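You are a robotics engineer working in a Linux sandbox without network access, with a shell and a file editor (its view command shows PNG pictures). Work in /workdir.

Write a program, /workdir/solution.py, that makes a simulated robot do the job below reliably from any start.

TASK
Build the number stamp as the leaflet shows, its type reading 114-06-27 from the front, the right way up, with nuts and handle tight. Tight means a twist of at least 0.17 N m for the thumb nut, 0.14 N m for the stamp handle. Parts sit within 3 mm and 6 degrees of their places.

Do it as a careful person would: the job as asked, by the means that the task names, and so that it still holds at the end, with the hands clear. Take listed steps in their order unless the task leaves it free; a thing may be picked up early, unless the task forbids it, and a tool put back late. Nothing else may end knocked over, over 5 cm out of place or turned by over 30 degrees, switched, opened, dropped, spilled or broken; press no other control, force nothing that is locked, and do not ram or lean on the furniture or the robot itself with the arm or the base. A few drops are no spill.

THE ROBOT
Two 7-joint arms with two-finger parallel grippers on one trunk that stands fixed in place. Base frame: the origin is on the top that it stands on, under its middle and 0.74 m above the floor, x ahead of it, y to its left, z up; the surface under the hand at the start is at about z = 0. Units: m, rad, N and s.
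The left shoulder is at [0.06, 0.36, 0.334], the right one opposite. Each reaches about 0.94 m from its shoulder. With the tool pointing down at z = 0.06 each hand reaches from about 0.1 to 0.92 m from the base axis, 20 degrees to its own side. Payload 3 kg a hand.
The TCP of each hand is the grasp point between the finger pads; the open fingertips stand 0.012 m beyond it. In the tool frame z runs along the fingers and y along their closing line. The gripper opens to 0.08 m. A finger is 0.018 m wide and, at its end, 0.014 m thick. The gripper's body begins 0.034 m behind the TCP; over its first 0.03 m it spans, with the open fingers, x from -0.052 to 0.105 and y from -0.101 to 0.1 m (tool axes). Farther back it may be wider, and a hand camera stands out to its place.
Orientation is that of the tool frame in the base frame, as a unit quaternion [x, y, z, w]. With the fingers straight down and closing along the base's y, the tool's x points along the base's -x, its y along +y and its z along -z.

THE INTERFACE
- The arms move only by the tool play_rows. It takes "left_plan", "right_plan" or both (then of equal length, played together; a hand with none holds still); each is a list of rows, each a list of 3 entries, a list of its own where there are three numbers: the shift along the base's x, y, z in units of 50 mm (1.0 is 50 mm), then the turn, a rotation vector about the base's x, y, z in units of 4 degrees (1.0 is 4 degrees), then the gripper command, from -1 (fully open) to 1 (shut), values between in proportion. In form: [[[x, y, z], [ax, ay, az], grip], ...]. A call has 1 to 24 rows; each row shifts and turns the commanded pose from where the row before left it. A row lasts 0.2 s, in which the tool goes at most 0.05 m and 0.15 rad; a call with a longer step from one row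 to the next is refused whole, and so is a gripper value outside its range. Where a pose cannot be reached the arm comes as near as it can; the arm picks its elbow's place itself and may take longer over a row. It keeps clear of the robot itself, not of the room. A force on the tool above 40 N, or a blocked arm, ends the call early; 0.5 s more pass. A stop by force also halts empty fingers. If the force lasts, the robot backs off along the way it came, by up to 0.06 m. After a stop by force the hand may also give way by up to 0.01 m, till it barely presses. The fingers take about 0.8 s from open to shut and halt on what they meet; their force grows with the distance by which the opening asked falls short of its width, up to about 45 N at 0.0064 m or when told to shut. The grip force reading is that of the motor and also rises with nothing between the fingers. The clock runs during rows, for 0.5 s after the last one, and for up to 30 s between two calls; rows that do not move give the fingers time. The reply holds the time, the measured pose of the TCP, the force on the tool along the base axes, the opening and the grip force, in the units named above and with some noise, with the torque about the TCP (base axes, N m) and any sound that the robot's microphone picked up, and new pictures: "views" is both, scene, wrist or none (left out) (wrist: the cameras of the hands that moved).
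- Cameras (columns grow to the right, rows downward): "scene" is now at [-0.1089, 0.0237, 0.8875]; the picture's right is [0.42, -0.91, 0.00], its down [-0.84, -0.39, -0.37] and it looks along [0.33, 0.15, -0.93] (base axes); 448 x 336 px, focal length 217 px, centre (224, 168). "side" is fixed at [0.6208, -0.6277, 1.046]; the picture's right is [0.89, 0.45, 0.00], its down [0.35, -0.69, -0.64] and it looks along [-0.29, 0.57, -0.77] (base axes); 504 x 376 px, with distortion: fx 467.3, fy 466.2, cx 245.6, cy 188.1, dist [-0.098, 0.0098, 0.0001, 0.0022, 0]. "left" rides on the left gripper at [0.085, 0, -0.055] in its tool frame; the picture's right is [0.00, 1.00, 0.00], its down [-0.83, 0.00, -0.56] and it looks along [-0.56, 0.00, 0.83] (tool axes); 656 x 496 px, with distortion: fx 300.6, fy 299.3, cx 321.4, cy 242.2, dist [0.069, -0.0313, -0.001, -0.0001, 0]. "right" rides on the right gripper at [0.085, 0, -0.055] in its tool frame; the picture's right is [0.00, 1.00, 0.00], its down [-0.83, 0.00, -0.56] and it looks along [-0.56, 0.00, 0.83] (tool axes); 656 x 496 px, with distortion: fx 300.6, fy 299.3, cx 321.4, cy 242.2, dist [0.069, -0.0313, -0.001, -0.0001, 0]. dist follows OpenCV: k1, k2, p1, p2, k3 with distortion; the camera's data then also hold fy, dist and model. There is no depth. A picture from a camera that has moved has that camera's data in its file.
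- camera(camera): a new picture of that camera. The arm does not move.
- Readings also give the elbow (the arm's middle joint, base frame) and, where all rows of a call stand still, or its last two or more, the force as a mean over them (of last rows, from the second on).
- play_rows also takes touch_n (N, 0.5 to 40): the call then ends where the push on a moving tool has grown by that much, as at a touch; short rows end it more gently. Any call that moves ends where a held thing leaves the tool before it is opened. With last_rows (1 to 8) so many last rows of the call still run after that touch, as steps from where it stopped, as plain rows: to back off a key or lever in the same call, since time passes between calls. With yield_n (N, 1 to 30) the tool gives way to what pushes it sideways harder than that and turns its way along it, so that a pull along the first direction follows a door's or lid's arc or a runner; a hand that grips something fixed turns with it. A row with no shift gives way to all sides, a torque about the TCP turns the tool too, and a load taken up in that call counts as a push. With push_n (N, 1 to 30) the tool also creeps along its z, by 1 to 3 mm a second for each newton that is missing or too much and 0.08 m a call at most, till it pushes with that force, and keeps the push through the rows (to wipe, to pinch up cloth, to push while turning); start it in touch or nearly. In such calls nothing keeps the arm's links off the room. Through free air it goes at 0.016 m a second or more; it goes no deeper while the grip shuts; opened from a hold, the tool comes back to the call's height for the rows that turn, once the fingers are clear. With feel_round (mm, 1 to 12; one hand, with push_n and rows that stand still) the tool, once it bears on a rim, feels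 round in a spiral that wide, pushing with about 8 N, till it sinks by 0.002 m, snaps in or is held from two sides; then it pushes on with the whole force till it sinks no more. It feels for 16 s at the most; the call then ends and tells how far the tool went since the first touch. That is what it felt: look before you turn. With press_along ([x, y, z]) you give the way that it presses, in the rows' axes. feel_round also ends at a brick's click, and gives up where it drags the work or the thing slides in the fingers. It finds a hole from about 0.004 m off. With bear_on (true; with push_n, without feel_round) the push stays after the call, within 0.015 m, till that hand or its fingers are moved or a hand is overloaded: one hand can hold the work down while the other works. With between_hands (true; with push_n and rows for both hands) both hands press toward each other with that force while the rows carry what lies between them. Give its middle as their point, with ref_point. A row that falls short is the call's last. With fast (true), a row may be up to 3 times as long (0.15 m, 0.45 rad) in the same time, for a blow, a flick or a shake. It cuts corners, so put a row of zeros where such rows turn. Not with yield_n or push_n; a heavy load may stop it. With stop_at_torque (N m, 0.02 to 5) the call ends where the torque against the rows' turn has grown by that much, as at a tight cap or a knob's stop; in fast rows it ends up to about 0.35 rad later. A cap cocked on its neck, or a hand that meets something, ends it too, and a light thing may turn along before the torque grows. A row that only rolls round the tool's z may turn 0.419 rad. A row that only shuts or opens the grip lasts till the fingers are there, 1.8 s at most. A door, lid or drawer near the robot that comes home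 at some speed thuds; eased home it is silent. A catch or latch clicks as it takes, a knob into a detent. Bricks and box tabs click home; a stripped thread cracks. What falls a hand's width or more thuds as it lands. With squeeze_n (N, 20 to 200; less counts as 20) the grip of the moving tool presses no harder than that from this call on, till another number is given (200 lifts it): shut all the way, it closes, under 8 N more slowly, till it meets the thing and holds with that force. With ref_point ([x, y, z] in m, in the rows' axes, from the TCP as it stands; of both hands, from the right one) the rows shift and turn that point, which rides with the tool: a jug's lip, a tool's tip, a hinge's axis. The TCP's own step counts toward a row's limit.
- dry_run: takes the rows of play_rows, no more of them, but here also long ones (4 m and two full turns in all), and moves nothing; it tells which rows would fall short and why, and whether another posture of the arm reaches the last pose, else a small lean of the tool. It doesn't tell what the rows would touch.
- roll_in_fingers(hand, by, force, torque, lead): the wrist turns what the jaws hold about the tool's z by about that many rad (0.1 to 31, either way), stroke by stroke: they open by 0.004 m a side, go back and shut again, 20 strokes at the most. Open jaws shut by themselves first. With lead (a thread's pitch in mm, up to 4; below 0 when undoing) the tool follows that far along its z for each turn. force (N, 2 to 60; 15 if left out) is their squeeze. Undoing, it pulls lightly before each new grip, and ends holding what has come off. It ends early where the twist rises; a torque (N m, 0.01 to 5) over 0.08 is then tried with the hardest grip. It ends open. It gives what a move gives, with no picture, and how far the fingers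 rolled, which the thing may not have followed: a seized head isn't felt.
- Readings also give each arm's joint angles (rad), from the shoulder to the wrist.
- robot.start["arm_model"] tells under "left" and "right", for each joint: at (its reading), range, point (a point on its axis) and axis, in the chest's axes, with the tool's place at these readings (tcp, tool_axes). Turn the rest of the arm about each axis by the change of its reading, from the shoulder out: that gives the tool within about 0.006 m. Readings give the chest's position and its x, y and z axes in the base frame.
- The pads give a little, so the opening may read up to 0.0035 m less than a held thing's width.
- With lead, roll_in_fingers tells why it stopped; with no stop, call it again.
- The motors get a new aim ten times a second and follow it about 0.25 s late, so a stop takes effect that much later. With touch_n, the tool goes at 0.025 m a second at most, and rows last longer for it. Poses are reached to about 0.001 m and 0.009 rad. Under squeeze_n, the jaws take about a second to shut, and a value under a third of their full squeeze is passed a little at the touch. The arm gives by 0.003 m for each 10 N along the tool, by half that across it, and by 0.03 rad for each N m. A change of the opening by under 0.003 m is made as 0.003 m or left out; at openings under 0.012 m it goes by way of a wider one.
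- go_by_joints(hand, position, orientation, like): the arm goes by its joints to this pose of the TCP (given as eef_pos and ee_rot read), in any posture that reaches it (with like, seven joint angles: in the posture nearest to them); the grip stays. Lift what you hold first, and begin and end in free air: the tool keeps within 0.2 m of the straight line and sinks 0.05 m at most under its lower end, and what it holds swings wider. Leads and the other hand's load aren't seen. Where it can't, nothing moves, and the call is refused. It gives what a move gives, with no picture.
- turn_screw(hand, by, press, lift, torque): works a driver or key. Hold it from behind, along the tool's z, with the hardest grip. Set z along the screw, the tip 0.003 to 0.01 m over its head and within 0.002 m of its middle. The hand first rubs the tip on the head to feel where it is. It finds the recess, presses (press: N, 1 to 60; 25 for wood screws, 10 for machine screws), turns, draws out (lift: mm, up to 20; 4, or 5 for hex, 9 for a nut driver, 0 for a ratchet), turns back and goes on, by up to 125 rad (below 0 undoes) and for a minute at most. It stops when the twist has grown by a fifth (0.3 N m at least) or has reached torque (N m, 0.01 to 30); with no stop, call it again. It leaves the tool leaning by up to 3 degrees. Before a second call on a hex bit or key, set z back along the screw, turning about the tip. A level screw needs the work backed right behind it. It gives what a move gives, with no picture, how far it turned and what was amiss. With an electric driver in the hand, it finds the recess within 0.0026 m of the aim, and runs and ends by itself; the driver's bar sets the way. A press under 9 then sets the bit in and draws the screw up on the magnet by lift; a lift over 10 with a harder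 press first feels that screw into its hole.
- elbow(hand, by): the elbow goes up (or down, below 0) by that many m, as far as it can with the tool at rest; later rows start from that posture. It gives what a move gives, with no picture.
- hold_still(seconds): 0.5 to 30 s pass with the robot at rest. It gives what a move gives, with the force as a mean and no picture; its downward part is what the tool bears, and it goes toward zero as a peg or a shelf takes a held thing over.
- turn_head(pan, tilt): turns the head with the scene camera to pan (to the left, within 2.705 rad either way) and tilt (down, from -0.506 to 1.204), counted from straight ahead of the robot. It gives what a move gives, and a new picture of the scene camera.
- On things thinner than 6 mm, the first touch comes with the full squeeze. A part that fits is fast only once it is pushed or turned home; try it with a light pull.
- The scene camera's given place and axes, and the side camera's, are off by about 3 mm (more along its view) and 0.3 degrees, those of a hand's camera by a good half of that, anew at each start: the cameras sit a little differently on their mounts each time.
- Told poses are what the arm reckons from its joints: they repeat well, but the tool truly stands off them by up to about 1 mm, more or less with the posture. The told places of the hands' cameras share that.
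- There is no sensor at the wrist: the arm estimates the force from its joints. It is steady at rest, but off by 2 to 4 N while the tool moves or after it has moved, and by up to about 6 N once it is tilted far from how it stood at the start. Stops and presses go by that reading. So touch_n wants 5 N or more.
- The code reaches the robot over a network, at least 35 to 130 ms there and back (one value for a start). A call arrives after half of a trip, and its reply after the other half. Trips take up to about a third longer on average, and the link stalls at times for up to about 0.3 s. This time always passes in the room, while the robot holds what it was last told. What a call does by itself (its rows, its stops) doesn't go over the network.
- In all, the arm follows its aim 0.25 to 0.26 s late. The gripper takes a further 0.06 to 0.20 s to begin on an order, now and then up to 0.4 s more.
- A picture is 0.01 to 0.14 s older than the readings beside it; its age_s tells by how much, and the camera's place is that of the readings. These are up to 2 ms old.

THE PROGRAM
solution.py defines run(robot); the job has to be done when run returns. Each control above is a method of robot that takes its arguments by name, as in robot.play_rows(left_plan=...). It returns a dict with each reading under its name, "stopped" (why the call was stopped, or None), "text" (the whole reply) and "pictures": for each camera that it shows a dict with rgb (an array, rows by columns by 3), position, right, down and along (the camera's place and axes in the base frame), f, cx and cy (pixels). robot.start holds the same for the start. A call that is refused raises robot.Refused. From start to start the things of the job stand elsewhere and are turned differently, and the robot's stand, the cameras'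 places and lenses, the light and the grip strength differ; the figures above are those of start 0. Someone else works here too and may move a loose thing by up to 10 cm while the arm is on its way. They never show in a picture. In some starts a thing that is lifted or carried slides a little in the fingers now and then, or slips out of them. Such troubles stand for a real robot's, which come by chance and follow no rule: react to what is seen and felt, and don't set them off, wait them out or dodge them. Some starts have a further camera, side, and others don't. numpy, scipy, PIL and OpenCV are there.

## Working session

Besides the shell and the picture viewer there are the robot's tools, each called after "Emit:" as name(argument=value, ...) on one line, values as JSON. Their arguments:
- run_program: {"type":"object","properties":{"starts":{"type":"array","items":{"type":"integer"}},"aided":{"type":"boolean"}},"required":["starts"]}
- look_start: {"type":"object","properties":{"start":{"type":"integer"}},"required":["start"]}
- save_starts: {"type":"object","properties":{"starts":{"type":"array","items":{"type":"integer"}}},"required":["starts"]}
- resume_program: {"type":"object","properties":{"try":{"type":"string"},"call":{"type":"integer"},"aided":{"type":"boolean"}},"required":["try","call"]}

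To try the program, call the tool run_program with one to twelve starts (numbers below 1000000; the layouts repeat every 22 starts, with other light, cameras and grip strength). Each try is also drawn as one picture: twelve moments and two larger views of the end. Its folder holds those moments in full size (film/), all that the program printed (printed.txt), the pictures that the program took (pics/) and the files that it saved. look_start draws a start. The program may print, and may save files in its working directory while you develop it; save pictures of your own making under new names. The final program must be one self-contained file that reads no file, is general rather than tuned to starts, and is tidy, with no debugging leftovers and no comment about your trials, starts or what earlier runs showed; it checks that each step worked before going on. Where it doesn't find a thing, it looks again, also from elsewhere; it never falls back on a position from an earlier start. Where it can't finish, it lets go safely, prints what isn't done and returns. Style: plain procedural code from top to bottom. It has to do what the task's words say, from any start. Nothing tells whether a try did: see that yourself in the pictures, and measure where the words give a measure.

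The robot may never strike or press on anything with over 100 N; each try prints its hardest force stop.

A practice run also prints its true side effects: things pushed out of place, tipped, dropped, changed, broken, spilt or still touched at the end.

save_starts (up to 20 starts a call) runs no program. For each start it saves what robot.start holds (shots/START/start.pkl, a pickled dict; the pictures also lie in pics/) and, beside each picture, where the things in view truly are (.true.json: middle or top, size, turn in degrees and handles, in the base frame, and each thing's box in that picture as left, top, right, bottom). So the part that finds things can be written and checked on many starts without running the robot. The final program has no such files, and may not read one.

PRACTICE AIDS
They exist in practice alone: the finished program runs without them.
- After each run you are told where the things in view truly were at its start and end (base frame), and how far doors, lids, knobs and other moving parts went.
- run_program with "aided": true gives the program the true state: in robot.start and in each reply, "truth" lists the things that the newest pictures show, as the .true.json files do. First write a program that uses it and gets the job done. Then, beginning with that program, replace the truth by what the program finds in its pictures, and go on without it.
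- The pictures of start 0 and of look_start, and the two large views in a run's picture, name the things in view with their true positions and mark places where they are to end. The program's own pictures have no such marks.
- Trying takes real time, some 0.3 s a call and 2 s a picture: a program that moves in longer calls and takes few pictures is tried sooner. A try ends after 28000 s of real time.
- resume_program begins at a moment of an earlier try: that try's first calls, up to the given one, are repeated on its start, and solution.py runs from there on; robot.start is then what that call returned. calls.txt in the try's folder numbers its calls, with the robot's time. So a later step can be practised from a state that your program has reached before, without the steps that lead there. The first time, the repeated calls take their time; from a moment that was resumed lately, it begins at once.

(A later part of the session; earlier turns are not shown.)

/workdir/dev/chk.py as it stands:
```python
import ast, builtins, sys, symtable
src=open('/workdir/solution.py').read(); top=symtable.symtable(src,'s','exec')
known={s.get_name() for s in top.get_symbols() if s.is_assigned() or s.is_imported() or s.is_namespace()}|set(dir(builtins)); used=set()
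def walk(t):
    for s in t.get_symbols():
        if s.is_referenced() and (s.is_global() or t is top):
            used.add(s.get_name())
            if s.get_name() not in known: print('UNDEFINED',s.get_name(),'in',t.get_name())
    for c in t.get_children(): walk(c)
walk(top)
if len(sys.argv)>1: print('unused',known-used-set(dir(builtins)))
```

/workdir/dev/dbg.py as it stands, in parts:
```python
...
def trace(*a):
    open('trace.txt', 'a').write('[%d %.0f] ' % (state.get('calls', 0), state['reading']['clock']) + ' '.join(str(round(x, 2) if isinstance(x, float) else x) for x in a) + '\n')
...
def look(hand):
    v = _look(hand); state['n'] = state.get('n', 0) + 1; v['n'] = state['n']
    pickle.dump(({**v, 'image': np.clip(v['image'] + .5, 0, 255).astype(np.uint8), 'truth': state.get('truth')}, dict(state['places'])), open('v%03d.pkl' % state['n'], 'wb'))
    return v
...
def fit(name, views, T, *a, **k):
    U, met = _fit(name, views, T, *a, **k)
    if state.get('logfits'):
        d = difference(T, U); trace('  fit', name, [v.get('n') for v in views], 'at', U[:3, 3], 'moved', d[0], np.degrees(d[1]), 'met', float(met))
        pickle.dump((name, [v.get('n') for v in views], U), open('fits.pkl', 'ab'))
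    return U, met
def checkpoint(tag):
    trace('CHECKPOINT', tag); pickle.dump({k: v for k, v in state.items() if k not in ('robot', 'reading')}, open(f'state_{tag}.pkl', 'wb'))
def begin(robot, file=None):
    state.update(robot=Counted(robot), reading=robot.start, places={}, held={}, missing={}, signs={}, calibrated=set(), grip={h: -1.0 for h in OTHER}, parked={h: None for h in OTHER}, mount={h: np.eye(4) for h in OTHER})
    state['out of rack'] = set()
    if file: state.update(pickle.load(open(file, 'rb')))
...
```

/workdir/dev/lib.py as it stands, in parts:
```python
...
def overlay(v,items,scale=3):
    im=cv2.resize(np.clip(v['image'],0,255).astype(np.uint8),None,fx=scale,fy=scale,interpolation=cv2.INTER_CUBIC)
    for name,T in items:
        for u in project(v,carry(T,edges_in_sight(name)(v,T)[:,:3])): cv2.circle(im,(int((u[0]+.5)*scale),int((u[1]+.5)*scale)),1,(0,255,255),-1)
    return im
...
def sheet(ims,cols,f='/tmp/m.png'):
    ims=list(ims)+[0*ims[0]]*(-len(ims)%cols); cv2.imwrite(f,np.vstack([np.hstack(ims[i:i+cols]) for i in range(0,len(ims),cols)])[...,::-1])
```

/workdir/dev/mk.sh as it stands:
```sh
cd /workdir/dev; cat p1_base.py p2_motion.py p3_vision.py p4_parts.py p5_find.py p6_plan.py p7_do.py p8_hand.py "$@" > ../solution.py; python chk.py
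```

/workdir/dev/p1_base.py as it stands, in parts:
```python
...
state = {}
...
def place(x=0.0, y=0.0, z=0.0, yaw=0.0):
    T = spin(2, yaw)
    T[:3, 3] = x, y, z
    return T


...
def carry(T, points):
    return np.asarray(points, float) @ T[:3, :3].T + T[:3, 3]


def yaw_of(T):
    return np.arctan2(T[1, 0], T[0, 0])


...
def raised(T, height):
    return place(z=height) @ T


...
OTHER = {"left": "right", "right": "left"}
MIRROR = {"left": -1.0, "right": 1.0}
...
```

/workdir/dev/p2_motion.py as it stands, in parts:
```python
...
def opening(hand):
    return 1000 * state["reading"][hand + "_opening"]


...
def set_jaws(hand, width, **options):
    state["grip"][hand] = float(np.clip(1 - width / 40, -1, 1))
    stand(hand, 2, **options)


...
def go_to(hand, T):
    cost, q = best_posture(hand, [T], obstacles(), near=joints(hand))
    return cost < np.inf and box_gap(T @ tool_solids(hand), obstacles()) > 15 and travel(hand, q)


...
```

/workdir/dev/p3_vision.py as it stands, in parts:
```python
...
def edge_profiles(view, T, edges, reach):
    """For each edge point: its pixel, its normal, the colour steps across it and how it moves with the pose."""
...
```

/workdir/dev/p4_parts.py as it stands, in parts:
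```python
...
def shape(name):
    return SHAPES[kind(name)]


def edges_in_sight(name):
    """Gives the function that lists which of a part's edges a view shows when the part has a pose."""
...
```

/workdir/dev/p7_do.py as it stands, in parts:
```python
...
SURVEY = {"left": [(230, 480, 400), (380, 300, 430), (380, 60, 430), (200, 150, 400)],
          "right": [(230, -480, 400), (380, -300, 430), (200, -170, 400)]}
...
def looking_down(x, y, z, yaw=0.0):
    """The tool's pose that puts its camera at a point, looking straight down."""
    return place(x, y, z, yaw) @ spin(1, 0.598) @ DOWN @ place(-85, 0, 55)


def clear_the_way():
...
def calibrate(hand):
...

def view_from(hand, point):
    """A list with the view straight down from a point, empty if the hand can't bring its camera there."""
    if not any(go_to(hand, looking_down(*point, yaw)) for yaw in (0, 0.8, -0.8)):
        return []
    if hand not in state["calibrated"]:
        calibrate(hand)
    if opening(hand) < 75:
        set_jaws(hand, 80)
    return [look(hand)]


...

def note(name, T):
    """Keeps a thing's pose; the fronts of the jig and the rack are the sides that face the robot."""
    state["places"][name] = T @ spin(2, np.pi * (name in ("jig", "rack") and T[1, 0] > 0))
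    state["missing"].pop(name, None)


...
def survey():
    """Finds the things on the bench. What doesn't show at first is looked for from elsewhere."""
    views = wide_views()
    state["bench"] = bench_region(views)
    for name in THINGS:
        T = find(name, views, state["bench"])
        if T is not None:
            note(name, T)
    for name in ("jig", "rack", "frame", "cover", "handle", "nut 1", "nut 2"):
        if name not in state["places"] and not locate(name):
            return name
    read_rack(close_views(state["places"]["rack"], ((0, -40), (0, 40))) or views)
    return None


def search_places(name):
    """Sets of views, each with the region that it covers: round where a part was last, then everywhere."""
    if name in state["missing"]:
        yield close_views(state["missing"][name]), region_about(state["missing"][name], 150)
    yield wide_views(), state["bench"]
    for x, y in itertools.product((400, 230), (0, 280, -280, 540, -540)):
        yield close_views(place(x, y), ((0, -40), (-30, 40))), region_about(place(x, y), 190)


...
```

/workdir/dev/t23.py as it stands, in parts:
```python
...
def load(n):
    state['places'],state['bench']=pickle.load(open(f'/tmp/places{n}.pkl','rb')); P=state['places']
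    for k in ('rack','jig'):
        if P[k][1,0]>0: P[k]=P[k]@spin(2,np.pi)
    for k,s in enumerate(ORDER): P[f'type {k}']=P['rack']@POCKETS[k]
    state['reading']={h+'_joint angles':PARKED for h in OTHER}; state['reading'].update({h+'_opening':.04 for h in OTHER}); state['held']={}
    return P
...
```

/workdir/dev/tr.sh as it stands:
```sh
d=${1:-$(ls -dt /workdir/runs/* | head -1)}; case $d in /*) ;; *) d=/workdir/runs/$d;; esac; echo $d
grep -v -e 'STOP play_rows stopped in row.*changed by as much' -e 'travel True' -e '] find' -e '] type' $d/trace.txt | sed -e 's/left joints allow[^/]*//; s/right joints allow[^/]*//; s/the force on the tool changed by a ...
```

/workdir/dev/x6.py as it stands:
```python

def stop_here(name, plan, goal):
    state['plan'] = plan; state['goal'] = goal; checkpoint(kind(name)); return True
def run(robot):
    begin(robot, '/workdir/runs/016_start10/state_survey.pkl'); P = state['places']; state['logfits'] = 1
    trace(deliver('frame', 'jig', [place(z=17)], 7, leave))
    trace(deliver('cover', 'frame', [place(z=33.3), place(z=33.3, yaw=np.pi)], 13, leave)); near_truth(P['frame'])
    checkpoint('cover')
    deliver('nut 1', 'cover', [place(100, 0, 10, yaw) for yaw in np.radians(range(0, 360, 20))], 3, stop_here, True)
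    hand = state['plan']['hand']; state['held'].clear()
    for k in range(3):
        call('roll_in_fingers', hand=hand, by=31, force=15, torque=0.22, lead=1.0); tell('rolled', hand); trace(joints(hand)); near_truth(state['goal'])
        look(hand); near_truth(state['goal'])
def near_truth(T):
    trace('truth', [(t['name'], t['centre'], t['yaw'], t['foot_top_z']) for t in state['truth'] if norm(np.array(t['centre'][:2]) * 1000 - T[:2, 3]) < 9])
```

Emit:
resume_program(try="016_start10", call=39, aided=true)

```text
start 10: the program crashed; ended at 339 s after 65 calls; force stops 0; side effects: none; picture: runs/017_start10/film.png
truly, at the start (base frame, m): stamp frame middle [0.328, -0.046, 0.023], turned -72.0 degrees; number type middle [0.313, 0.285, 0.023], turned -80.0 degrees; number type middle [0.376, 0.249, 0.023], turned -80.0 degrees; number type middle [0.274, 0.185, 0.023], turned -80.0 degrees; dash type middle [0.361, 0.34, 0.023], turned -80.0 degrees; number type middle [0.25, 0.321, 0.023], turned -80.0 degrees; number type middle [0.329, 0.195, 0.023], turned -80.0 degrees; dash type middle [0.266, 0.231, 0.023], turned -80.0 degrees; number type middle [0.369, 0.295, 0.023], turned -80.0 degrees; number type middle [0.306, 0.331, 0.023], turned -80.0 degrees; stamp cover middle [0.137, -0.153, 0.008], turned 97.0 degrees; thumb nut middle [0.428, -0.142, 0.008], turned 8.0 degrees; thumb nut middle [0.391, -0.263, 0.008], turned -125.0 degrees; stamp handle middle [0.469, -0.24, 0.018], turned -78.0 degrees; stamp leaflet middle [0.58, 0.035, 0.133], turned -86.0 degrees; cover rest middle [0.29, -0.29, 0.006], turned -90.0 degrees
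truly, at the end (base frame, m): stamp frame middle [0.238, 0.0, 0.044], turned -90.0 degrees; number type middle [0.313, 0.285, 0.023], turned -80.0 degrees; number type middle [0.376, 0.249, 0.023], turned -80.0 degrees; number type middle [0.274, 0.185, 0.023], turned -80.0 degrees; dash type middle [0.361, 0.34, 0.023], turned -80.0 degrees; number type middle [0.25, 0.321, 0.023], turned -80.0 degrees; number type middle [0.329, 0.195, 0.023], turned -80.0 degrees; dash type middle [0.266, 0.231, 0.023], turned -80.0 degrees; number type middle [0.369, 0.295, 0.023], turned -80.0 degrees; number type middle [0.306, 0.331, 0.023], turned -80.0 degrees; stamp cover middle [0.137, -0.153, 0.008], turned 97.0 degrees; thumb nut middle [0.428, -0.142, 0.008], turned 8.0 degrees; thumb nut middle [0.391, -0.263, 0.008], turned -125.0 degrees; stamp handle middle [0.469, -0.24, 0.018], turned -78.0 degrees; cover rest middle [0.29, -0.29, 0.006], turned -90.0 degrees; spare type middle [0.384, 0.204, 0.023], turned -80.0 degrees
Traceback (most recent call last):
  File "solution.py", line 1377, in run
    trace(deliver('cover', 'frame', [place(z=33.3), place(z=33.3, yaw=np.pi)], 13, leave)); near_truth(P['frame'])
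          ~~~~~~~^^^^^^^^^^^^^^^^^^^^^^^^^^^^^^^^^^^^^^^^^^^^^^^^^^^^^^^^^^^^^^^^^^^^^^^^
  File "solution.py", line 1306, in deliver
    T, goals = state["places"][name], [state["places"][host] @ seat for seat in seats]
                                       ~~~~~~~~~~~~~~~^^^^^^
KeyError: 'frame'
```

```bash
cd /workdir/dev && sh tr.sh | cut -c1-420
```

```text
/workdir/runs/017_start10
[39 56] ===== frame None direct left 0.45 [-1. 0. 0. 0. 0. 1. 0. 0. -0. 0. -1. 19.5] 48 48 [333.82 -43.7 0.]
[41 58] fit jig [16] at [244.96 -1.33 0.78] moved [-0.43 -0.84 0.78] [0.11 0.03 -0.1] met 0.84
[44 61] fit frame [17] at [335.2 -44.79 0.] moved [1.37 -1.09 0.] [0. 0. 0.07] met 0.96
[44 61] colour frame 0.47
[46 63] fit frame [18] at [334.95 -45.41 0.] moved [-0.25 -0.62 0.] [0. 0. -0.05] met 0.81
[46 63] colour frame 0.46
[48 65] at grasp [-0.25 0.21 -0.2] [0.09 -0.07 -0.09]
[53 71] fit frame [19] at [246. -0.03 68.11] moved [0.04 0.64 0.61] [-0.11 -0.23 -0.05] met 0.85
[53 71] fit frame [19] at [246. -0.02 68.13] moved [0.03 0.66 0.63] [-0.11 -0.23 -0.05] met 0.85
[54 71] STOP play_rows stopped in row 7 (left hand): the held thing left the tool; the commanded pose is now the measured one
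[54 74] LOST frame 0.0 [245.2 -2.2 49.9]
[62 82] fit frame [20, 21, 22] at [249.52 -2.38 0.] moved [1.28 8.35 0.] [0. 0. -1.98] met 0.51
[62 82] fit frame [20, 21, 22] at [249.33 -35.51 0.] moved [1.1 5.23 0.] [0. 0. -1.98] met 0.52
[62 82] fit frame [20, 21, 22] at [249.83 14.86 0.] moved [1.6 -4.4 0.] [0. 0. -2.38] met 0.46
[62 82] no plan frame [0. 1. 0. 249.52 -1. 0. 0. -2.38 0. 0. 1. 0.]
[68 117] fit frame [23, 24, 25] at [249.3 -17.38 0.] moved [2.78 -6. 0.] [0. 0. -2.05] met 0.49
[68 117] fit frame [23, 24, 25] at [248.85 -35.47 0.] moved [-0.66 5.91 0.] [0. 0. -2.08] met 0.54
[68 117] fit frame [23, 24, 25] at [249.5 15.04 0.] moved [2.98 -3.58 0.] [0. 0. -2.49] met 0.46
[68 117] no plan frame [-0. 1. 0. 248.85 -1. -0. 0. -35.47 0. 0. 1. 0.]
[74 156] fit frame [26, 27, 28] at [249.12 -0.7 0.] moved [0.27 1.77 0.] [0. 0. -2.22] met 0.52
[74 156] fit frame [26, 27, 28] at [248.96 -38.97 0.] moved [0.11 -6.5 0.] [0. 0. -2.] met 0.51
[74 156] fit frame [26, 27, 28] at [248.97 -57.18 0.] moved [0.12 5.28 0.] [0. 0. -2.03] met 0.46
[74 156] no plan frame [-0. 1. 0. 249.12 -1. -0. 0. -0.7 0. 0. 1. 0.]
[80 191] fit frame [29, 30, 31] at [249.02 -35.59 0.] moved [-0.1 1.11 0.] [0. 0. -2.04] met 0.49
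[80 191] fit frame [29, 30, 31] at [249.43 -0.89 0.] moved [0.31 5.81 0.] [0. 0. -2.42] met 0.49
[80 191] fit frame [29, 30, 31] at [249.7 33.7 0.] moved [3.58 7.4 0.] [0. 0. -2.49] met 0.47
[80 191] no plan frame [-0. 1. 0. 249.02 -1. -0. 0. -35.59 0. 0. 1. 0.]
[86 228] fit frame [32, 33, 34] at [249.35 0.12 0.] moved [3.33 -0.29 0.] [0. 0. -2.41] met 0.51
[86 228] fit frame [32, 33, 34] at [248.95 -35.43 0.] moved [-0.07 -5.84 0.] [0. 0. -2.22] met 0.56
[86 228] fit frame [32, 33, 34] at [248.9 -52.83 0.] moved [-0.12 6.76 0.] [0. 0. -2.14] met 0.49
[86 228] no plan frame [-0. 1. 0. 248.95 -1. -0. 0. -35.43 0. 0. 1. 0.]
[92 267] fit frame [35, 36, 37] at [249.33 0.1 0.] moved [3.37 -0.47 0.] [0. 0. -2.29] met 0.5
[92 267] fit frame [35, 36, 37] at [248.94 -36.38 0.] moved [-0.02 -6.95 0.] [0. 0. -2.06] met 0.52
[92 267] fit frame [35, 36, 37] at [248.99 -54.99 0.] moved [0.04 4.44 0.] [0. 0. -2.02] met 0.45
[92 267] no plan frame [-0. 1. 0. 248.94 -1. -0. 0. -36.38 0. 0. 1. 0.]
[98 304] fit frame [38, 39, 40] at [248.93 0.75 0.] moved [-0.01 4.13 0.] [0. 0. -1.83] met 0.57
[98 304] fit frame [38, 39, 40] at [248.92 -36.72 0.] moved [-0.01 -3.34 0.] [0. 0. -2.18] met 0.51
[98 304] fit frame [38, 39, 40] at [248.98 -69.9 0.] moved [0.04 -6.52 0.] [0. 0. -2.05] met 0.42
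[98 304] no plan frame [0. 1. 0. 248.93 -1. 0. 0. 0.75 0. 0. 1. 0.]
[104 339] fit frame [41, 42, 43] at [249.31 -16.97 0.] moved [0.38 -5.72 0.] [0. 0. -2.29] met 0.46
[104 339] fit frame [41, 42, 43] at [248.91 -35.91 0.] moved [-0.02 5.35 0.] [0. 0. -2.02] met 0.5
[104 339] fit frame [41, 42, 43] at [249.62 15.08 0.] moved [0.69 -3.67 0.] [0. 0. -2.45] met 0.46
[104 339] no plan frame [-0. 1. 0. 248.91 -1. -0. 0. -35.91 0. 0. 1. 0.]
[104 339] False
```

```bash
cd /workdir/dev && python - <<'E'
from lib import *
ims=[]
for n in (19,20,21,22):
    v,_=pickle.load(open(f'/workdir/runs/017_start10/v%03d.pkl'%n,'rb')); ims.append(v['image'][::-1,::-1])
print([t for t in v['truth'] if 'frame' in t['name']])
sheet(ims,2)
E
```

```text
[{'name': 'stamp frame', 'centre': [0.238, 0.0, 0.044], 'size': [0.228, 0.046, 0.046], 'yaw': -90.0, 'tilt': 2, 'foot_top_z': [0.017, 0.07]}]
```

View /tmp/m.png

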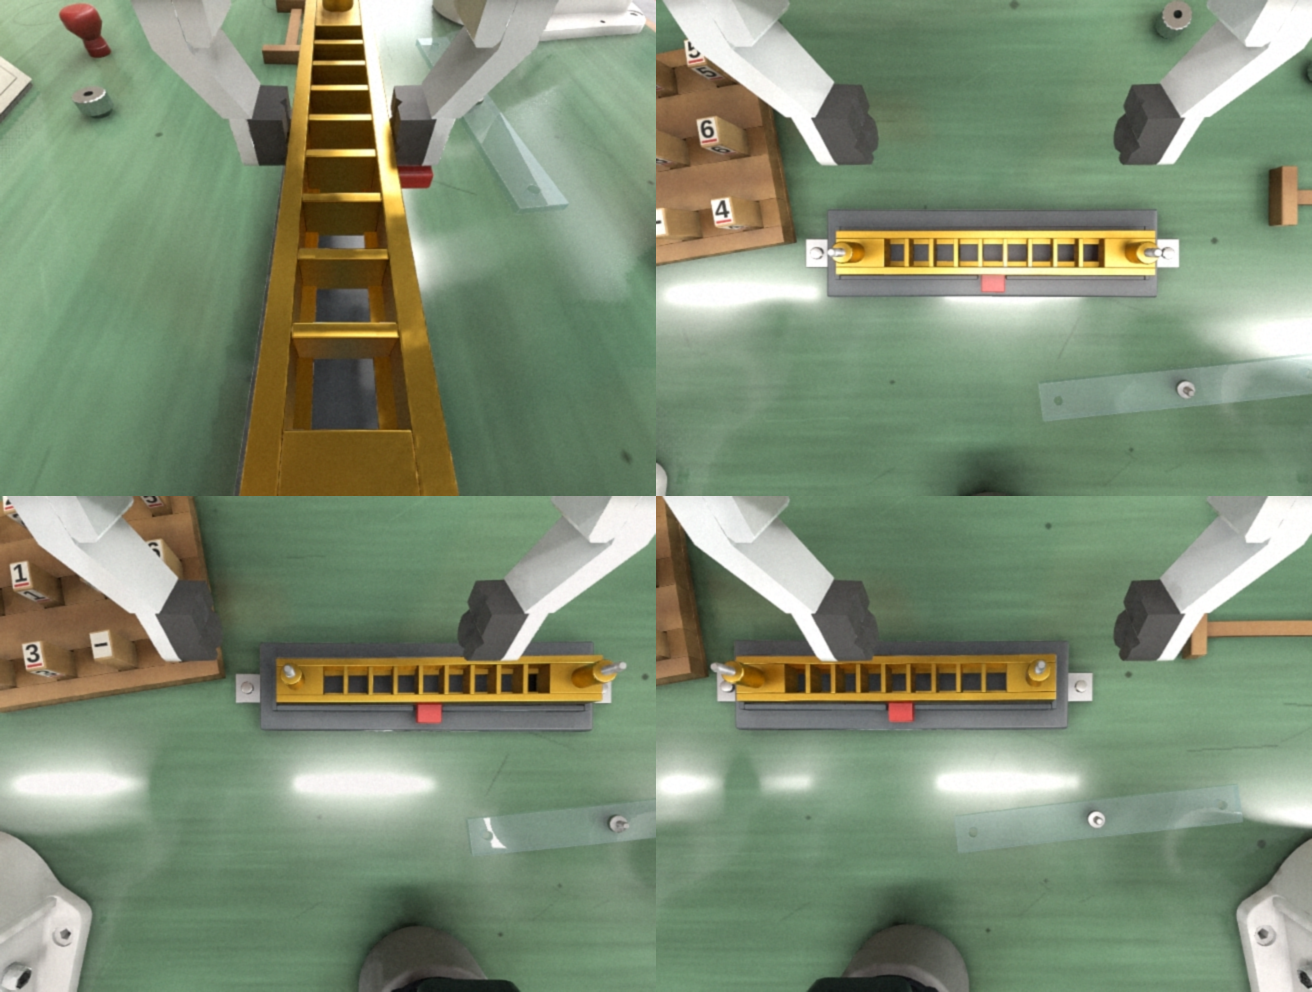

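```bash
cd /workdir/dev && python - <<'E'
s=open('p7_do.py').read()
a=s.index('def view_from('); b=s.index('def note(')
s=s[:a]+'''def view_from(hand, T):
    """A list with the view from a pose of the tool, empty if the hand can't get there."""
    if not go_to(hand, T):
        return []
    if hand not in state["calibrated"]:
        calibrate(hand)
    if opening(hand) < 75:
        set_jaws(hand, 80)
    return [look(hand)]


def wide_views():
    hands = sorted(SURVEY, key=lambda hand: bool(state["parked"][hand]))
    return [view for hand in hands for point in SURVEY[hand] for view in view_from(hand, looking_down(*point))]


def close_views(T, count=3):
    """Views down on a place from near by and from different sides, with whichever hand gets there."""
    x, y = np.clip(T[:2, 3], (170, -600), (470, 600))
    views = []
    for hand in sorted(OTHER, key=lambda h: y * MIRROR[h] + 150 * bool(state["parked"][h])):
        for yaw in (0, 1.2, -1.2, 0.6, -0.6, 1.8, -1.8):
            if len(views) < count:
                views += view_from(hand, looking_down(x + 60 * np.cos(yaw), y + 60 * np.sin(yaw), 245, yaw))
    return views


'''+s[b:]
s=s.replace('close_views(state["places"]["rack"], ((0, -40), (0, 40)))','close_views(state["places"]["rack"], 2)')
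s=s.replace('close_views(place(x, y), ((0, -40), (-30, 40)))','close_views(place(x, y), 2)')
open('p7_do.py','w').write(s)
s=open('x6.py').read()
s=s.replace("    begin(robot, '/workdir/runs/016_start10/state_survey.pkl'); P = state['places']; state['logfits'] = 1\n","    begin(robot); P = state['places']; clear_the_way(); trace('survey', survey(), ''.join(state['signs'].values())); checkpoint('survey'); state['logfits'] = 1\n")
open('x6.py','w').write(s)
E
sh mk.sh dbg.py x6.py
```

```text
(no output)
```

Emit:
run_program(starts=[2], aided=true)

```text
start 2: the program crashed; ended at 490 s after 194 calls; force stops 1, the hardest at 42 N; side effects: none; picture: runs/018_start2/film.png
truly, at the start (base frame, m): stamp frame middle [0.142, -0.084, 0.023], turned -106.0 degrees; number type middle [0.268, 0.413, 0.023], turned -89.0 degrees; number type middle [0.324, 0.368, 0.023], turned -89.0 degrees; number type middle [0.213, 0.32, 0.023], turned -89.0 degrees; dash type middle [0.323, 0.46, 0.023], turned -89.0 degrees; number type middle [0.211, 0.458, 0.023], turned -89.0 degrees; number type middle [0.269, 0.321, 0.023], turned -89.0 degrees; dash type middle [0.213, 0.366, 0.023], turned -89.0 degrees; number type middle [0.324, 0.414, 0.023], turned -89.0 degrees; number type middle [0.267, 0.459, 0.023], turned -89.0 degrees; stamp cover middle [0.294, -0.071, 0.02], turned -102.0 degrees; thumb nut middle [0.399, -0.074, 0.008], turned -82.0 degrees; thumb nut middle [0.489, -0.128, 0.008], turned -87.0 degrees; stamp handle middle [0.248, -0.327, 0.018], turned 42.0 degrees; stamp leaflet middle [0.559, 0.206, 0.133], turned -100.0 degrees; spare type middle [0.268, 0.367, 0.023], turned -89.0 degrees
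truly, at the end (base frame, m): stamp frame middle [0.237, 0.1, 0.04], turned -90.0 degrees; number type middle [0.268, 0.413, 0.023], turned -89.0 degrees; number type middle [0.324, 0.368, 0.023], turned -89.0 degrees; number type middle [0.213, 0.32, 0.023], turned -89.0 degrees; dash type middle [0.323, 0.46, 0.023], turned -89.0 degrees; number type middle [0.211, 0.458, 0.023], turned -89.0 degrees; number type middle [0.269, 0.321, 0.023], turned -89.0 degrees; dash type middle [0.213, 0.366, 0.023], turned -89.0 degrees; number type middle [0.324, 0.414, 0.023], turned -89.0 degrees; number type middle [0.267, 0.459, 0.023], turned -89.0 degrees; stamp cover middle [0.294, -0.071, 0.02], turned -102.0 degrees; thumb nut middle [0.399, -0.074, 0.008], turned -82.0 degrees; thumb nut middle [0.489, -0.128, 0.008], turned -87.0 degrees; stamp handle middle [0.248, -0.327, 0.018], turned 42.0 degrees; cover rest middle [0.289, -0.121, 0.006], turned -85.0 degrees; spare type middle [0.325, 0.322, 0.023], turned -89.0 degrees
Traceback (most recent call last):
  File "solution.py", line 1378, in run
    trace(deliver('cover', 'frame', [place(z=33.3), place(z=33.3, yaw=np.pi)], 13, leave)); near_truth(P['frame'])
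          ~~~~~~~^^^^^^^^^^^^^^^^^^^^^^^^^^^^^^^^^^^^^^^^^^^^^^^^^^^^^^^^^^^^^^^^^^^^^^^^
  File "solution.py", line 1307, in deliver
    T, goals = state["places"][name], [state["places"][host] @ seat for seat in seats]
                                       ~~~~~~~~~~~~~~~^^^^^^
KeyError: 'frame'
```

```bash
cd /workdir/dev && sh tr.sh | cut -c1-520
```

```text
/workdir/runs/018_start2
[13 16] mount left [-0.46 -1.32 2.04] 0.99083185
[28 34] mount right [1.59 -0.32 -2.2] 0.99715555
[38 54] survey None 03-47186-215
[38 54] CHECKPOINT survey
[38 54] ===== frame None direct left 1.02 [-1. 0. 0. 25. 0. 1. 0. 0. -0. 0. -1. 14.] 48 48 [148.99 -86.3 0.]
[40 59] fit jig [16] at [244.71 101.22 1.56] moved [-0.58 1.36 1.56] [-0.01 0.02 -0.22] met 0.86
[43 63] fit frame [17] at [148.63 -86.97 0.] moved [-0.35 -0.67 0.] [0. 0. -0.05] met 0.88
[43 63] colour frame 0.34
[45 66] fit frame [18] at [148.57 -87.13 0.] moved [-0.07 -0.16 0.] [0. 0. -0.06] met 0.79
[45 66] colour frame 0.39
[47 69] at grasp [0.03 -0.47 -0.3] [-0.25 -0.05 -0.]
[52 75] fit frame [19] at [245.6 100.89 68.35] moved [0.13 0.3 0.35] [-0.11 -0.46 -0.04] met 0.82
[52 75] fit frame [19] at [245.6 100.89 68.36] moved [0.13 0.31 0.35] [-0.12 -0.46 -0.04] met 0.83
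[54 77] fit frame [20] at [243.88 100.96 31.93] moved [0.05 0.04 -0.] [0.06 -0.19 0.02] met 0.87
[56 79] down [244.7 75.6 37.8] F [-0.2 1.7 -3.5] M [-0.29, -0.12, 0.13] open 32.0 grip 29.0 | / stopped in row 5 (left hand): TOUCH
[56 79] err [0.14 0.2 5.91] [0.03 -0.24 -0.23]
[58 81] fit frame [21] at [244.76 101.49 32.54] moved [0.02 0.03 0.11] [-0.01 -0.11 -0.03] met 0.89
[60 82] fit frame [22] at [244.92 101.47 32.32] moved [0.01 0. 0.01] [0.02 -0.03 0.02] met 0.89
[62 84] down [244.7 74.9 36.9] F [2.5 0.5 -3.1] M [-0.28, 0.21, 0.03] open 32.0 grip 28.9 | / stopped in row 5 (left hand): TOUCH
[62 84] err [0.13 -0.47 5.12] [0.13 0.19 0.25]
[63 101] felt [244.7 73.6 38.] F [-2.9 -1.5 -5.3] M [-0.19, 0.15, 0.51] open 32.4 grip 29.4 | / the left tool went since the first touch: [0.0001, -0.001, 0.0014]
[63 101] err [0.13 -1.77 6.22]
[65 102] fit frame [23] at [245.34 100.99 31.61] moved [0.27 -0.25 -0.37] [-0.65 0.2 -0.22] met 0.46
[65 102] fit frame [23] at [244.74 99.8 28.55] moved [-0.33 -1.44 -3.43] [-4.73 0.42 0.47] met 0.83
[67 103] fit frame [24] at [245.38 99.79 31.53] moved [0.16 -1.05 -2.12] [-2.44 -0.41 -0.16] met 0.59
[67 103] fit frame [24] at [245.39 100.04 31.54] moved [0.18 -0.8 -2.1] [-4.07 -0.15 -0.29] met 0.82
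[69 106] down [244.7 75.4 39.4] F [-0.9 1.7 1.8] M [0.08, -0.33, -0.02] open 32.0 grip 28.6 | / stopped in row 4 (left hand): TOUCH
[69 106] err [0.14 0.22 5.96] [0.49 -0.17 -0.68]
[70 106] STOP play_rows stopped in row 5 (left hand): it sank and bears again, or is held from two sides; the commanded pose is now the measured one
[70 113] felt [245. 74. 37.8] F [-1.9 0. -2.8] M [-0.15, -0.04, 0.38] open 32.0 grip 28.6 | / the left tool went since the first touch: [0.0001, -0.0018, -0.0016] / stopped in row 5 (left hand): it sank and bears again, or is held from two sides; the commanded pose is now the measured one
[70 113] err [0.44 -1.18 4.36]
[72 114] fit frame [25] at [245.04 100.28 32.45] moved [-0.11 -0.2 -0.52] [-0.91 0.13 0.18] met 0.87
[74 115] fit frame [26] at [244.51 101.31 32.15] moved [0. -0. -0.] [-0. -0.05 0.01] met 0.86
[76 117] down [244.7 75.6 39.3] F [-0.2 -0.4 -3.9] M [-0.12, -0.21, 0.02] open 32.0 grip 29.2 | / stopped in row 4 (left hand): TOUCH
[76 117] err [0.13 0.46 5.76] [-0.11 -0.1 -0.42]
[77 117] STOP play_rows stopped in row 5 (left hand): the force on the tool passed its limit at 42 N (the readings are from after the stop); the commanded pose is now the measured one
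[77 131] felt [244.9 73.4 37.9] F [1.5 1.7 -3.4] M [-0.26, 0.13, -0.07] open 32.0 grip 28.7 | / the left tool went since the first touch: [0.0002, -0.002, -0.0016] / stops so far: 1, the hardest at 42 N / stopped in row 5 (left hand): the force on the tool passed its limit at 42 N (the readings are from after the stop); the commanded pose is now the measured one
[77 131] err [0.33 -1.74 4.36]
[81 137] fit frame [27] at [399.58 -260.42 70.] moved [0.19 0.08 0.37] [-0.26 -0.27 -0.52] met 0.82
[81 137] fit frame [27] at [399.58 -260.41 70.02] moved [0.19 0.09 0.39] [-0.26 -0.27 -0.52] met 0.8
[85 145] ===== frame None direct right 0.72 [1. -0. -0. 0. -0. -1. 0. 0. -0. 0. -1. 19.5] 48 48 [400.11 -260.7 0.]
[86 148] refused left [0.62 -0.16 0.6 2.02 0.36 1.39 -0.3] [0. -0.9 0. 1.9 0. 1.7 -0.3] [164. -126. 403.] [310. 360. 722.] it found no way there; nothing moved
[91 155] fit jig [28] at [245.01 98.19 1.69] moved [0.3 -3.03 0.13] [0. 0.02 0.26] met 0.83
[94 160] fit frame [29] at [400. -259.53 0.] moved [-0.11 1.16 0.] [0. 0. 0.13] met 0.94
[94 160] colour frame 0.47
[96 162] fit frame [30] at [400.22 -259.69 0.] moved [0.22 -0.15 0.] [0. 0. 0.03] met 0.86
[96 162] colour frame 0.4
[98 164] at grasp [-0.32 0.29 -0.7] [0.24 -0.41 -0.01]
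[103 171] fit frame [31] at [244.91 100.59 69.22] moved [0. -0.2 -0.08] [0.03 -0.36 0.02] met 0.84
[103 171] fit frame [31] at [244.91 100.59 69.21] moved [0.01 -0.2 -0.08] [0.03 -0.36 0.02] met 0.84
[105 173] fit frame [32] at [245.65 98.87 32.86] moved [0.03 -0.03 0.04] [-0.05 -0.22 -0.02] met 0.86
[107 176] down [245.3 99. 42.6] F [-0.8 0.7 -1.8] M [-0.18, -0.14, 0.15] open 32.0 grip 29.1 | / stops so far: 1, the hardest at 42 N / stopped in row 5 (right hand): TOUCH
[107 176] err [0.22 0.3 5.17] [-0.1 0.11 0.11]
[109 177] fit frame [33] at [243.97 97.93 32.32] moved [0.01 -0.05 0.06] [-0.1 -0.07 -0.02] met 0.84
[109 177] fit frame [33] at [243.97 97.92 32.32] moved [0.01 -0.05 0.06] [-0.1 -0.08 -0.02] met 0.84
[111 178] fit frame [34] at [245.29 98.16 32.92] moved [0.01 -0.01 0.01] [-0.01 -0.05 -0.] met 0.86
[113 180] down [245.6 98.5 42.4] F [0.4 0.9 -1.3] M [0.01, 0.1, 0.21] open 32.0 grip 28.8 | / stops so far: 1, the hardest at 42 N / stopped in row 5 (right hand): TOUCH
[113 180] err [0.5 -0.22 5.03] [-0.21 -0.01 0.01]
[114 180] STOP play_rows stopped in row 5 (right hand): it sank and bears again, or is held from two sides; the commanded pose is now the measured one
[114 186] felt [246. 101.1 36.6] F [-0.2 0.8 0.5] M [-0.18, 0.03, 0.05] open 34.8 grip 28.7 | / the right tool went since the first touch: [0.0004, 0.0025, -0.0059] / stops so far: 1, the hardest at 42 N / stopped in row 5 (right hand): it sank and bears again, or is held from two sides; the commanded pose is now the measured one
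[114 186] err [0.9 2.38 -0.77]
[117 188] fit frame [35] at [244.57 100.94 17.05] moved [-0.45 2.76 -1.64] [0.17 0.19 0.04] met 0.94
[117 188] colour frame 0.34
[117 188] seated frame False [-0.45 2.76 -1.64] [0.17 0.19 0.04] 0.94
[128 208] fit frame [36, 37, 38] at [243.85 90.73 0.] moved [2.29 1.79 0.] [0. 0. -0.57] met 0.54
[128 208] fit frame [36, 37, 38] at [240.52 115.29 0.] moved [-1.05 -3.65 0.] [0. 0. -2.39] met 0.46
[128 208] fit frame [36, 37, 38] at [237.8 53.49 0.] moved [-3.77 -5.45 0.] [0. 0. -0.36] met 0.36
[128 208] no plan frame [-0.04 1. 0. 243.85 -1. -0.04 0. 90.73 0. 0. 1. 0.]
[136 251] fit frame [39, 40, 41] at [237.1 110.66 0.] moved [-3.75 -1.07 0.] [0. 0. 0.42] met 0.42
[136 251] fit frame [39, 40, 41] at [244.58 85.86 0.] moved [3.73 4.13 0.] [0. 0. -2.94] met 0.47
[136 251] fit frame [39, 40, 41] at [241.87 145.53 0.] moved [1.02 0.8 0.] [0. 0. 1.43] met 0.45
[136 251] no plan frame [-0.09 1. 0. 244.58 -1. -0.09 0. 85.86 0. 0. 1. 0.]
[144 294] fit frame [42, 43, 44] at [245.38 114.96 0.] moved [3.8 2.11 0.] [0. 0. 0.04] met 0.48
[144 294] fit frame [42, 43, 44] at [244.92 79.03 0.] moved [3.33 -3.82 0.] [0. 0. 0.58] met 0.45
[144 294] fit frame [42, 43, 44] at [237.58 144.94 0.] moved [-4.01 -0.92 0.] [0. 0. -0.78] met 0.33
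[144 294] no plan frame [-0.03 1. 0. 245.38 -1. -0.03 0. 114.96 0. 0. 1. 0.]
[152 337] fit frame [45, 46, 47] at [248.32 86.96 0.] moved [5.94 -1. 0.] [0. 0. 2.15] met 0.42
[152 337] fit frame [45, 46, 47] at [236.23 59.48 0.] moved [-6.15 1.52 0.] [0. 0. 0.05] met 0.37
[152 337] fit frame [45, 46, 47] at [240.91 114.18 0.] moved [-1.47 -3.79 0.] [0. 0. 1.47] met 0.43
[168 356] fit frame [48, 49, 50, 51, 52, 53, 54] at [245.12 112.6 0.] moved [2.12 7.6 0.] [0. 0. -2.54] met 0.48
[168 356] fit frame [48, 49, 50, 51, 52, 53, 54] at [235.92 82.59 0.] moved [-7.08 7.59 0.] [0. 0. 1.62] met 0.46
[168 356] fit frame [48, 49, 50, 51, 52, 53, 54] at [242.2 132.54 0.] moved [-3.8 -2.46 0.] [0. 0. -1.67] met 0.44
[168 356] no plan frame [-0.08 1. 0. 245.12 -1. -0.08 0. 112.6 0. 0. 1. 0.]
[177 403] fit frame [55, 56, 57] at [245.77 86.81 0.] moved [3.65 1.2 0.] [0. 0. 0.52] met 0.45
[177 403] fit frame [55, 56, 57] at [241.58 115.44 0.] moved [-0.54 -0.16 0.] [0. 0. 1.76] met 0.42
[177 403] fit frame [55, 56, 57] at [240.67 54.73 0.] moved [-1.45 -0.88 0.] [0. 0. -1.93] met 0.43
[177 403] no plan frame [-0.03 1. 0. 245.77 -1. -0.03 0. 86.81 0. 0. 1. 0.]
[185 446] fit frame [58, 59, 60] at [239.08 106.26 0.] moved [-3.69 -4.55 0.] [0. 0. 0.25] met 0.51
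[185 446] fit frame [58, 59, 60] at [248.99 84.49 0.] moved [6.21 3.68 0.] [0. 0. -0.45] met 0.45
[185 446] fit frame [58, 59, 60] at [238. 50.13 0.] moved [1.23 -0.68 0.] [0. 0. 0.04] met 0.3
[185 446] no plan frame [-0.03 1. 0. 239.08 -1. -0.03 0. 106.26 0. 0. 1. 0.]
[193 490] fit frame [61, 62, 63] at [241.02 69.57 0.] moved [-1.06 5.31 0.] [0. 0. 3.02] met 0.4
[193 490] fit frame [61, 62, 63] at [240.55 115.54 0.] moved [-1.53 3.27 0.] [0. 0. -2.24] met 0.49
[193 490] fit frame [61, 62, 63] at [242.11 149.97 0.] moved [-2.97 4.71 0.] [0. 0. 2.49] met 0.37
[193 490] no plan frame [-0.07 1. 0. 240.55 -1. -0.07 0. 115.54 0. 0. 1. 0.]
[193 490] False
```

```bash
cd /workdir/dev && cat > resid.py <<'E'
from lib import *
def load(d,n):
    v,P=pickle.load(open(f'/workdir/runs/{d}/v%03d.pkl'%n,'rb')); v['image']=v['image'].astype(np.float32); return v,P
def residuals(name,sets,reach=3):
    """sets: (view, places, T). Per straight run of model points: fitted displacement."""
    part=shape(name); E=part['edges']
    brk=np.r_[0,1+np.nonzero((np.abs(np.diff(E[:,3:],axis=0)).sum(1)>1e-6)|(norm(np.diff(E[:,:3],axis=0),axis=1)>9))[0],len(E)]
    ids=np.zeros(len(E),int)
    for k,(a,b) in enumerate(zip(brk,brk[1:])): ids[a:b]=k
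    rows={}
    for v,P,T in sets:
        state['places']=P; e=edges_in_sight(name)(v,T)
        if not len(e): continue
        idx=np.array([np.argmin(np.abs(E-x).sum(1)) for x in e]); ok=np.abs(E[idx]-e).sum(1)<1e-6
        steps,motion=edge_profiles(v,T,e,reach); across=np.arange(-reach,reach+.01,.5)
        for k in set(ids[idx[ok]]):
            m=ok&(ids[idx]==k)
            if m.sum()<3: continue
            s=steps[m].mean(0); b=(s[1:-1]*np.exp(-(across/reach/1.3)**2)).argmax(); p,t,a=s[b:b+3]
            if t<4 or t<p or t<a: continue
            rows.setdefault(k,[]).append((*motion[m,:3].mean(0),across[b]+.25*(p-a)/min(p-2*t+a,-1e-6),t))
    for k,r in sorted(rows.items()):
        r=np.array(r); J=r[:,:3]/norm(r[:,:3],axis=1,keepdims=True); o=r[:,3]/norm(r[:,:3],axis=1); d=np.zeros(3)
        for _ in range(10):
            w=1/(1+((o-J@d)/.3)**2); d=np.linalg.solve(J.T@(w[:,None]*J)+.3*np.eye(3),J.T@(w*o))
        if len(r)>=3: print(E[brk[k],:3].round(1),E[brk[k+1]-1,:3].round(1),'n',len(r),'d',d,'rms %.2f str %.0f'%(np.sqrt(np.mean((o-J@d)**2)),r[:,4].mean()))
E
cat > t28.py <<'E'
from resid import *
sets=[]
for d,ns in (('017_start10',[16,20,21,22]),('018_start2',[16,28,36,37,38,39,40,41]),('016_start10',[6,7,13])):
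    for n in ns:
        v,P=load(d,n); J=P.get('jig')
        if J is None: J=place(245,0,0,-np.pi/2)
        J=place(*J[:2,3],0,yaw_of(J)); P={k:x for k,x in P.items() if k!='frame'}
        if n>=20 and n!=28: P['frame']=raised(J,17)
        state['places']=P
        T,met=fit('jig',[v],J,(4,4,0,0,0,.01),(3,3,0,0,0,.01)); U,m2=fit('jig',[v],T,(0,)*6,(3,3,2,0,0,.01))
        print(d,n,T[:3,3],round(met,2),U[:3,3],round(m2,2),carry(inv(T),v['eye'][:3,3]))
        sets.append((v,P,T))
residuals('jig',sets)
v,P,T=sets[4]; state['places']=P; a=overlay(v,[('jig',T)],2)[::-1,::-1]
v,P,T=sets[5]; state['places']=P; sheet([a[:,300:1000],overlay(v,[('jig',T)],2)[::-1,::-1][:,300:1000]],2)
E
python t28.py
```

```text
017_start10 16 [245.09  -1.44   0.  ] 0.73 [244.98  -1.34   0.67] 0.84 [-84.61   2.56 140.05]
017_start10 20 [245.64  -1.31   0.  ] 0.78 [245.64  -1.26  -0.94] 0.83 [ -1.01  -0.45 253.82]
017_start10 21 [245.61  -0.74   0.  ] 0.76 [245.52  -0.9    0.62] 0.76 [-70.99 -50.71 253.76]
017_start10 22 [245.52  -1.18   0.  ] 0.79 [245.46  -1.18   0.46] 0.8 [ 68.69 -50.53 253.27]
018_start2 16 [245.05  98.92   0.  ] 0.81 [244.71 101.74   1.9 ] 0.89 [-59.95  -0.53 133.46]
018_start2 28 [244.96 100.75   0.  ] 0.78 [244.92 100.68   0.26] 0.8 [ 85.79  -0.11 145.33]
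018_start2 36 [245.65  99.96   0.  ] 0.71 [245.1  101.79  -3.4 ] 0.88 [  0.13  58.9  243.05]
018_start2 37 [244.48  98.9    0.  ] 0.81 [244.6   98.71   0.97] 0.84 [-56.93  22.7  243.25]
018_start2 38 [244.4   99.34   0.  ] 0.85 [244.48  99.4    0.65] 0.84 [ 54.2   20.   243.45]
018_start2 39 [245.19 100.63   0.  ] 0.65 [244.59 102.85  -3.75] 0.84 [ 11.33  58.21 242.85]
018_start2 40 [244.5  99.3   0. ] 0.8 [244.61  98.99   1.  ] 0.84 [-46.36  21.65 242.92]
018_start2 41 [244.33  99.36   0.  ] 0.82 [244.48  99.7    1.29] 0.87 [ 64.69  19.66 242.98]
016_start10 6 [245.58  -1.56   0.  ] 0.91 [245.51  -1.6   -0.21] 0.91 [-63.45 134.79 428.44]
016_start10 7 [245.51  -0.92   0.  ] 0.92 [245.6   -1.16  -0.78] 0.92 [-153.34  -45.71  398.09]
016_start10 13 [243.27  -0.12   0.  ] 0.86 [243.3    0.01  -0.29] 0.86 [170.67 -44.84 399.13]
[-129.3   29.9   13.8] [-129.3  -29.9   13.8] n 9 d [-0.24 -0.   -0.32] rms 0.32 str 23
[-125.3  -33.9   13.8] [125.3 -33.9  13.8] n 12 d [ 0.   -0.03  0.03] rms 0.58 str 24
[129.3 -29.9  13.8] [129.3  29.9  13.8] n 12 d [ 0.05 -0.   -0.01] rms 0.49 str 22
[125.3  33.9  13.8] [-125.3   33.9   13.8] n 14 d [0.   0.08 0.33] rms 0.31 str 21
[-123.6  -34.     0. ] [123.6 -34.    0. ] n 4 d [-0.    0.73  0.05] rms 0.98 str 21
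[123.6  34.    0. ] [-123.6   34.     0. ] n 3 d [-0.   -0.01 -0.04] rms 1.38 str 48
[ 88.1 -14.1  16.8] [88.1 14.1 16.8] n 5 d [-0.01 -0.    0.1 ] rms 0.21 str 35
[132.8 -11.5   3. ] [149.2 -11.5   3. ] n 7 d [ 0.   -0.2  -0.14] rms 0.35 str 54
[132.8  11.5   3. ] [149.2  11.5   3. ] n 7 d [ 0.   -0.13  0.11] rms 0.49 str 60
[ 4.  20.2 23.6] [114.6  20.2  23.6] n 9 d [-0.    0.09  0.36] rms 1.04 str 31
[ 14.6 -20.2  23.6] [114.5 -20.2  23.6] n 13 d [ 0.    0.08 -0.32] rms 0.78 str 23
[118.5 -18.3  23.6] [118.5  18.3  23.6] n 9 d [-0.11  0.   -0.07] rms 1.49 str 32
[ 4.  16.9 23.6] [111.   16.9  23.6] n 11 d [-0.   -0.11  0.05] rms 0.49 str 54
[ 14.5 -16.9  23.6] [111.1 -16.9  23.6] n 11 d [ 0.   -0.21  0.03] rms 0.19 str 39
[115.  -14.9  23.6] [115.   14.9  23.6] n 4 d [-0.04 -0.    0.04] rms 0.22 str 66
[-88.1 -14.1  16.8] [-88.1  14.1  16.8] n 5 d [ 0.   -0.    0.03] rms 0.14 str 36
[-132.8  -11.5    3. ] [-149.2  -11.5    3. ] n 6 d [-0.    0.11 -0.08] rms 0.40 str 62
[-132.8   11.5    3. ] [-149.2   11.5    3. ] n 8 d [ 0.   -0.02  0.34] rms 0.32 str 65
[-4.  20.2 23.6] [-114.6   20.2   23.6] n 9 d [ 0.   -0.06  0.01] rms 1.10 str 33
[-14.6 -20.2  23.6] [-114.5  -20.2   23.6] n 12 d [-0.    0.06 -0.13] rms 0.77 str 22
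[-118.5  -18.3   23.6] [-118.5   18.3   23.6] n 7 d [0.1  0.   0.03] rms 1.21 str 27
[-4.  16.9 23.6] [-111.    16.9   23.6] n 12 d [ 0.   -0.1   0.21] rms 0.47 str 58
[-14.5 -16.9  23.6] [-111.1  -16.9   23.6] n 10 d [ 0.   -0.14  0.14] rms 0.33 str 46
[-115.   -14.9   23.6] [-115.    14.9   23.6] n 5 d [ 0.03  0.   -0.01] rms 0.29 str 35
```

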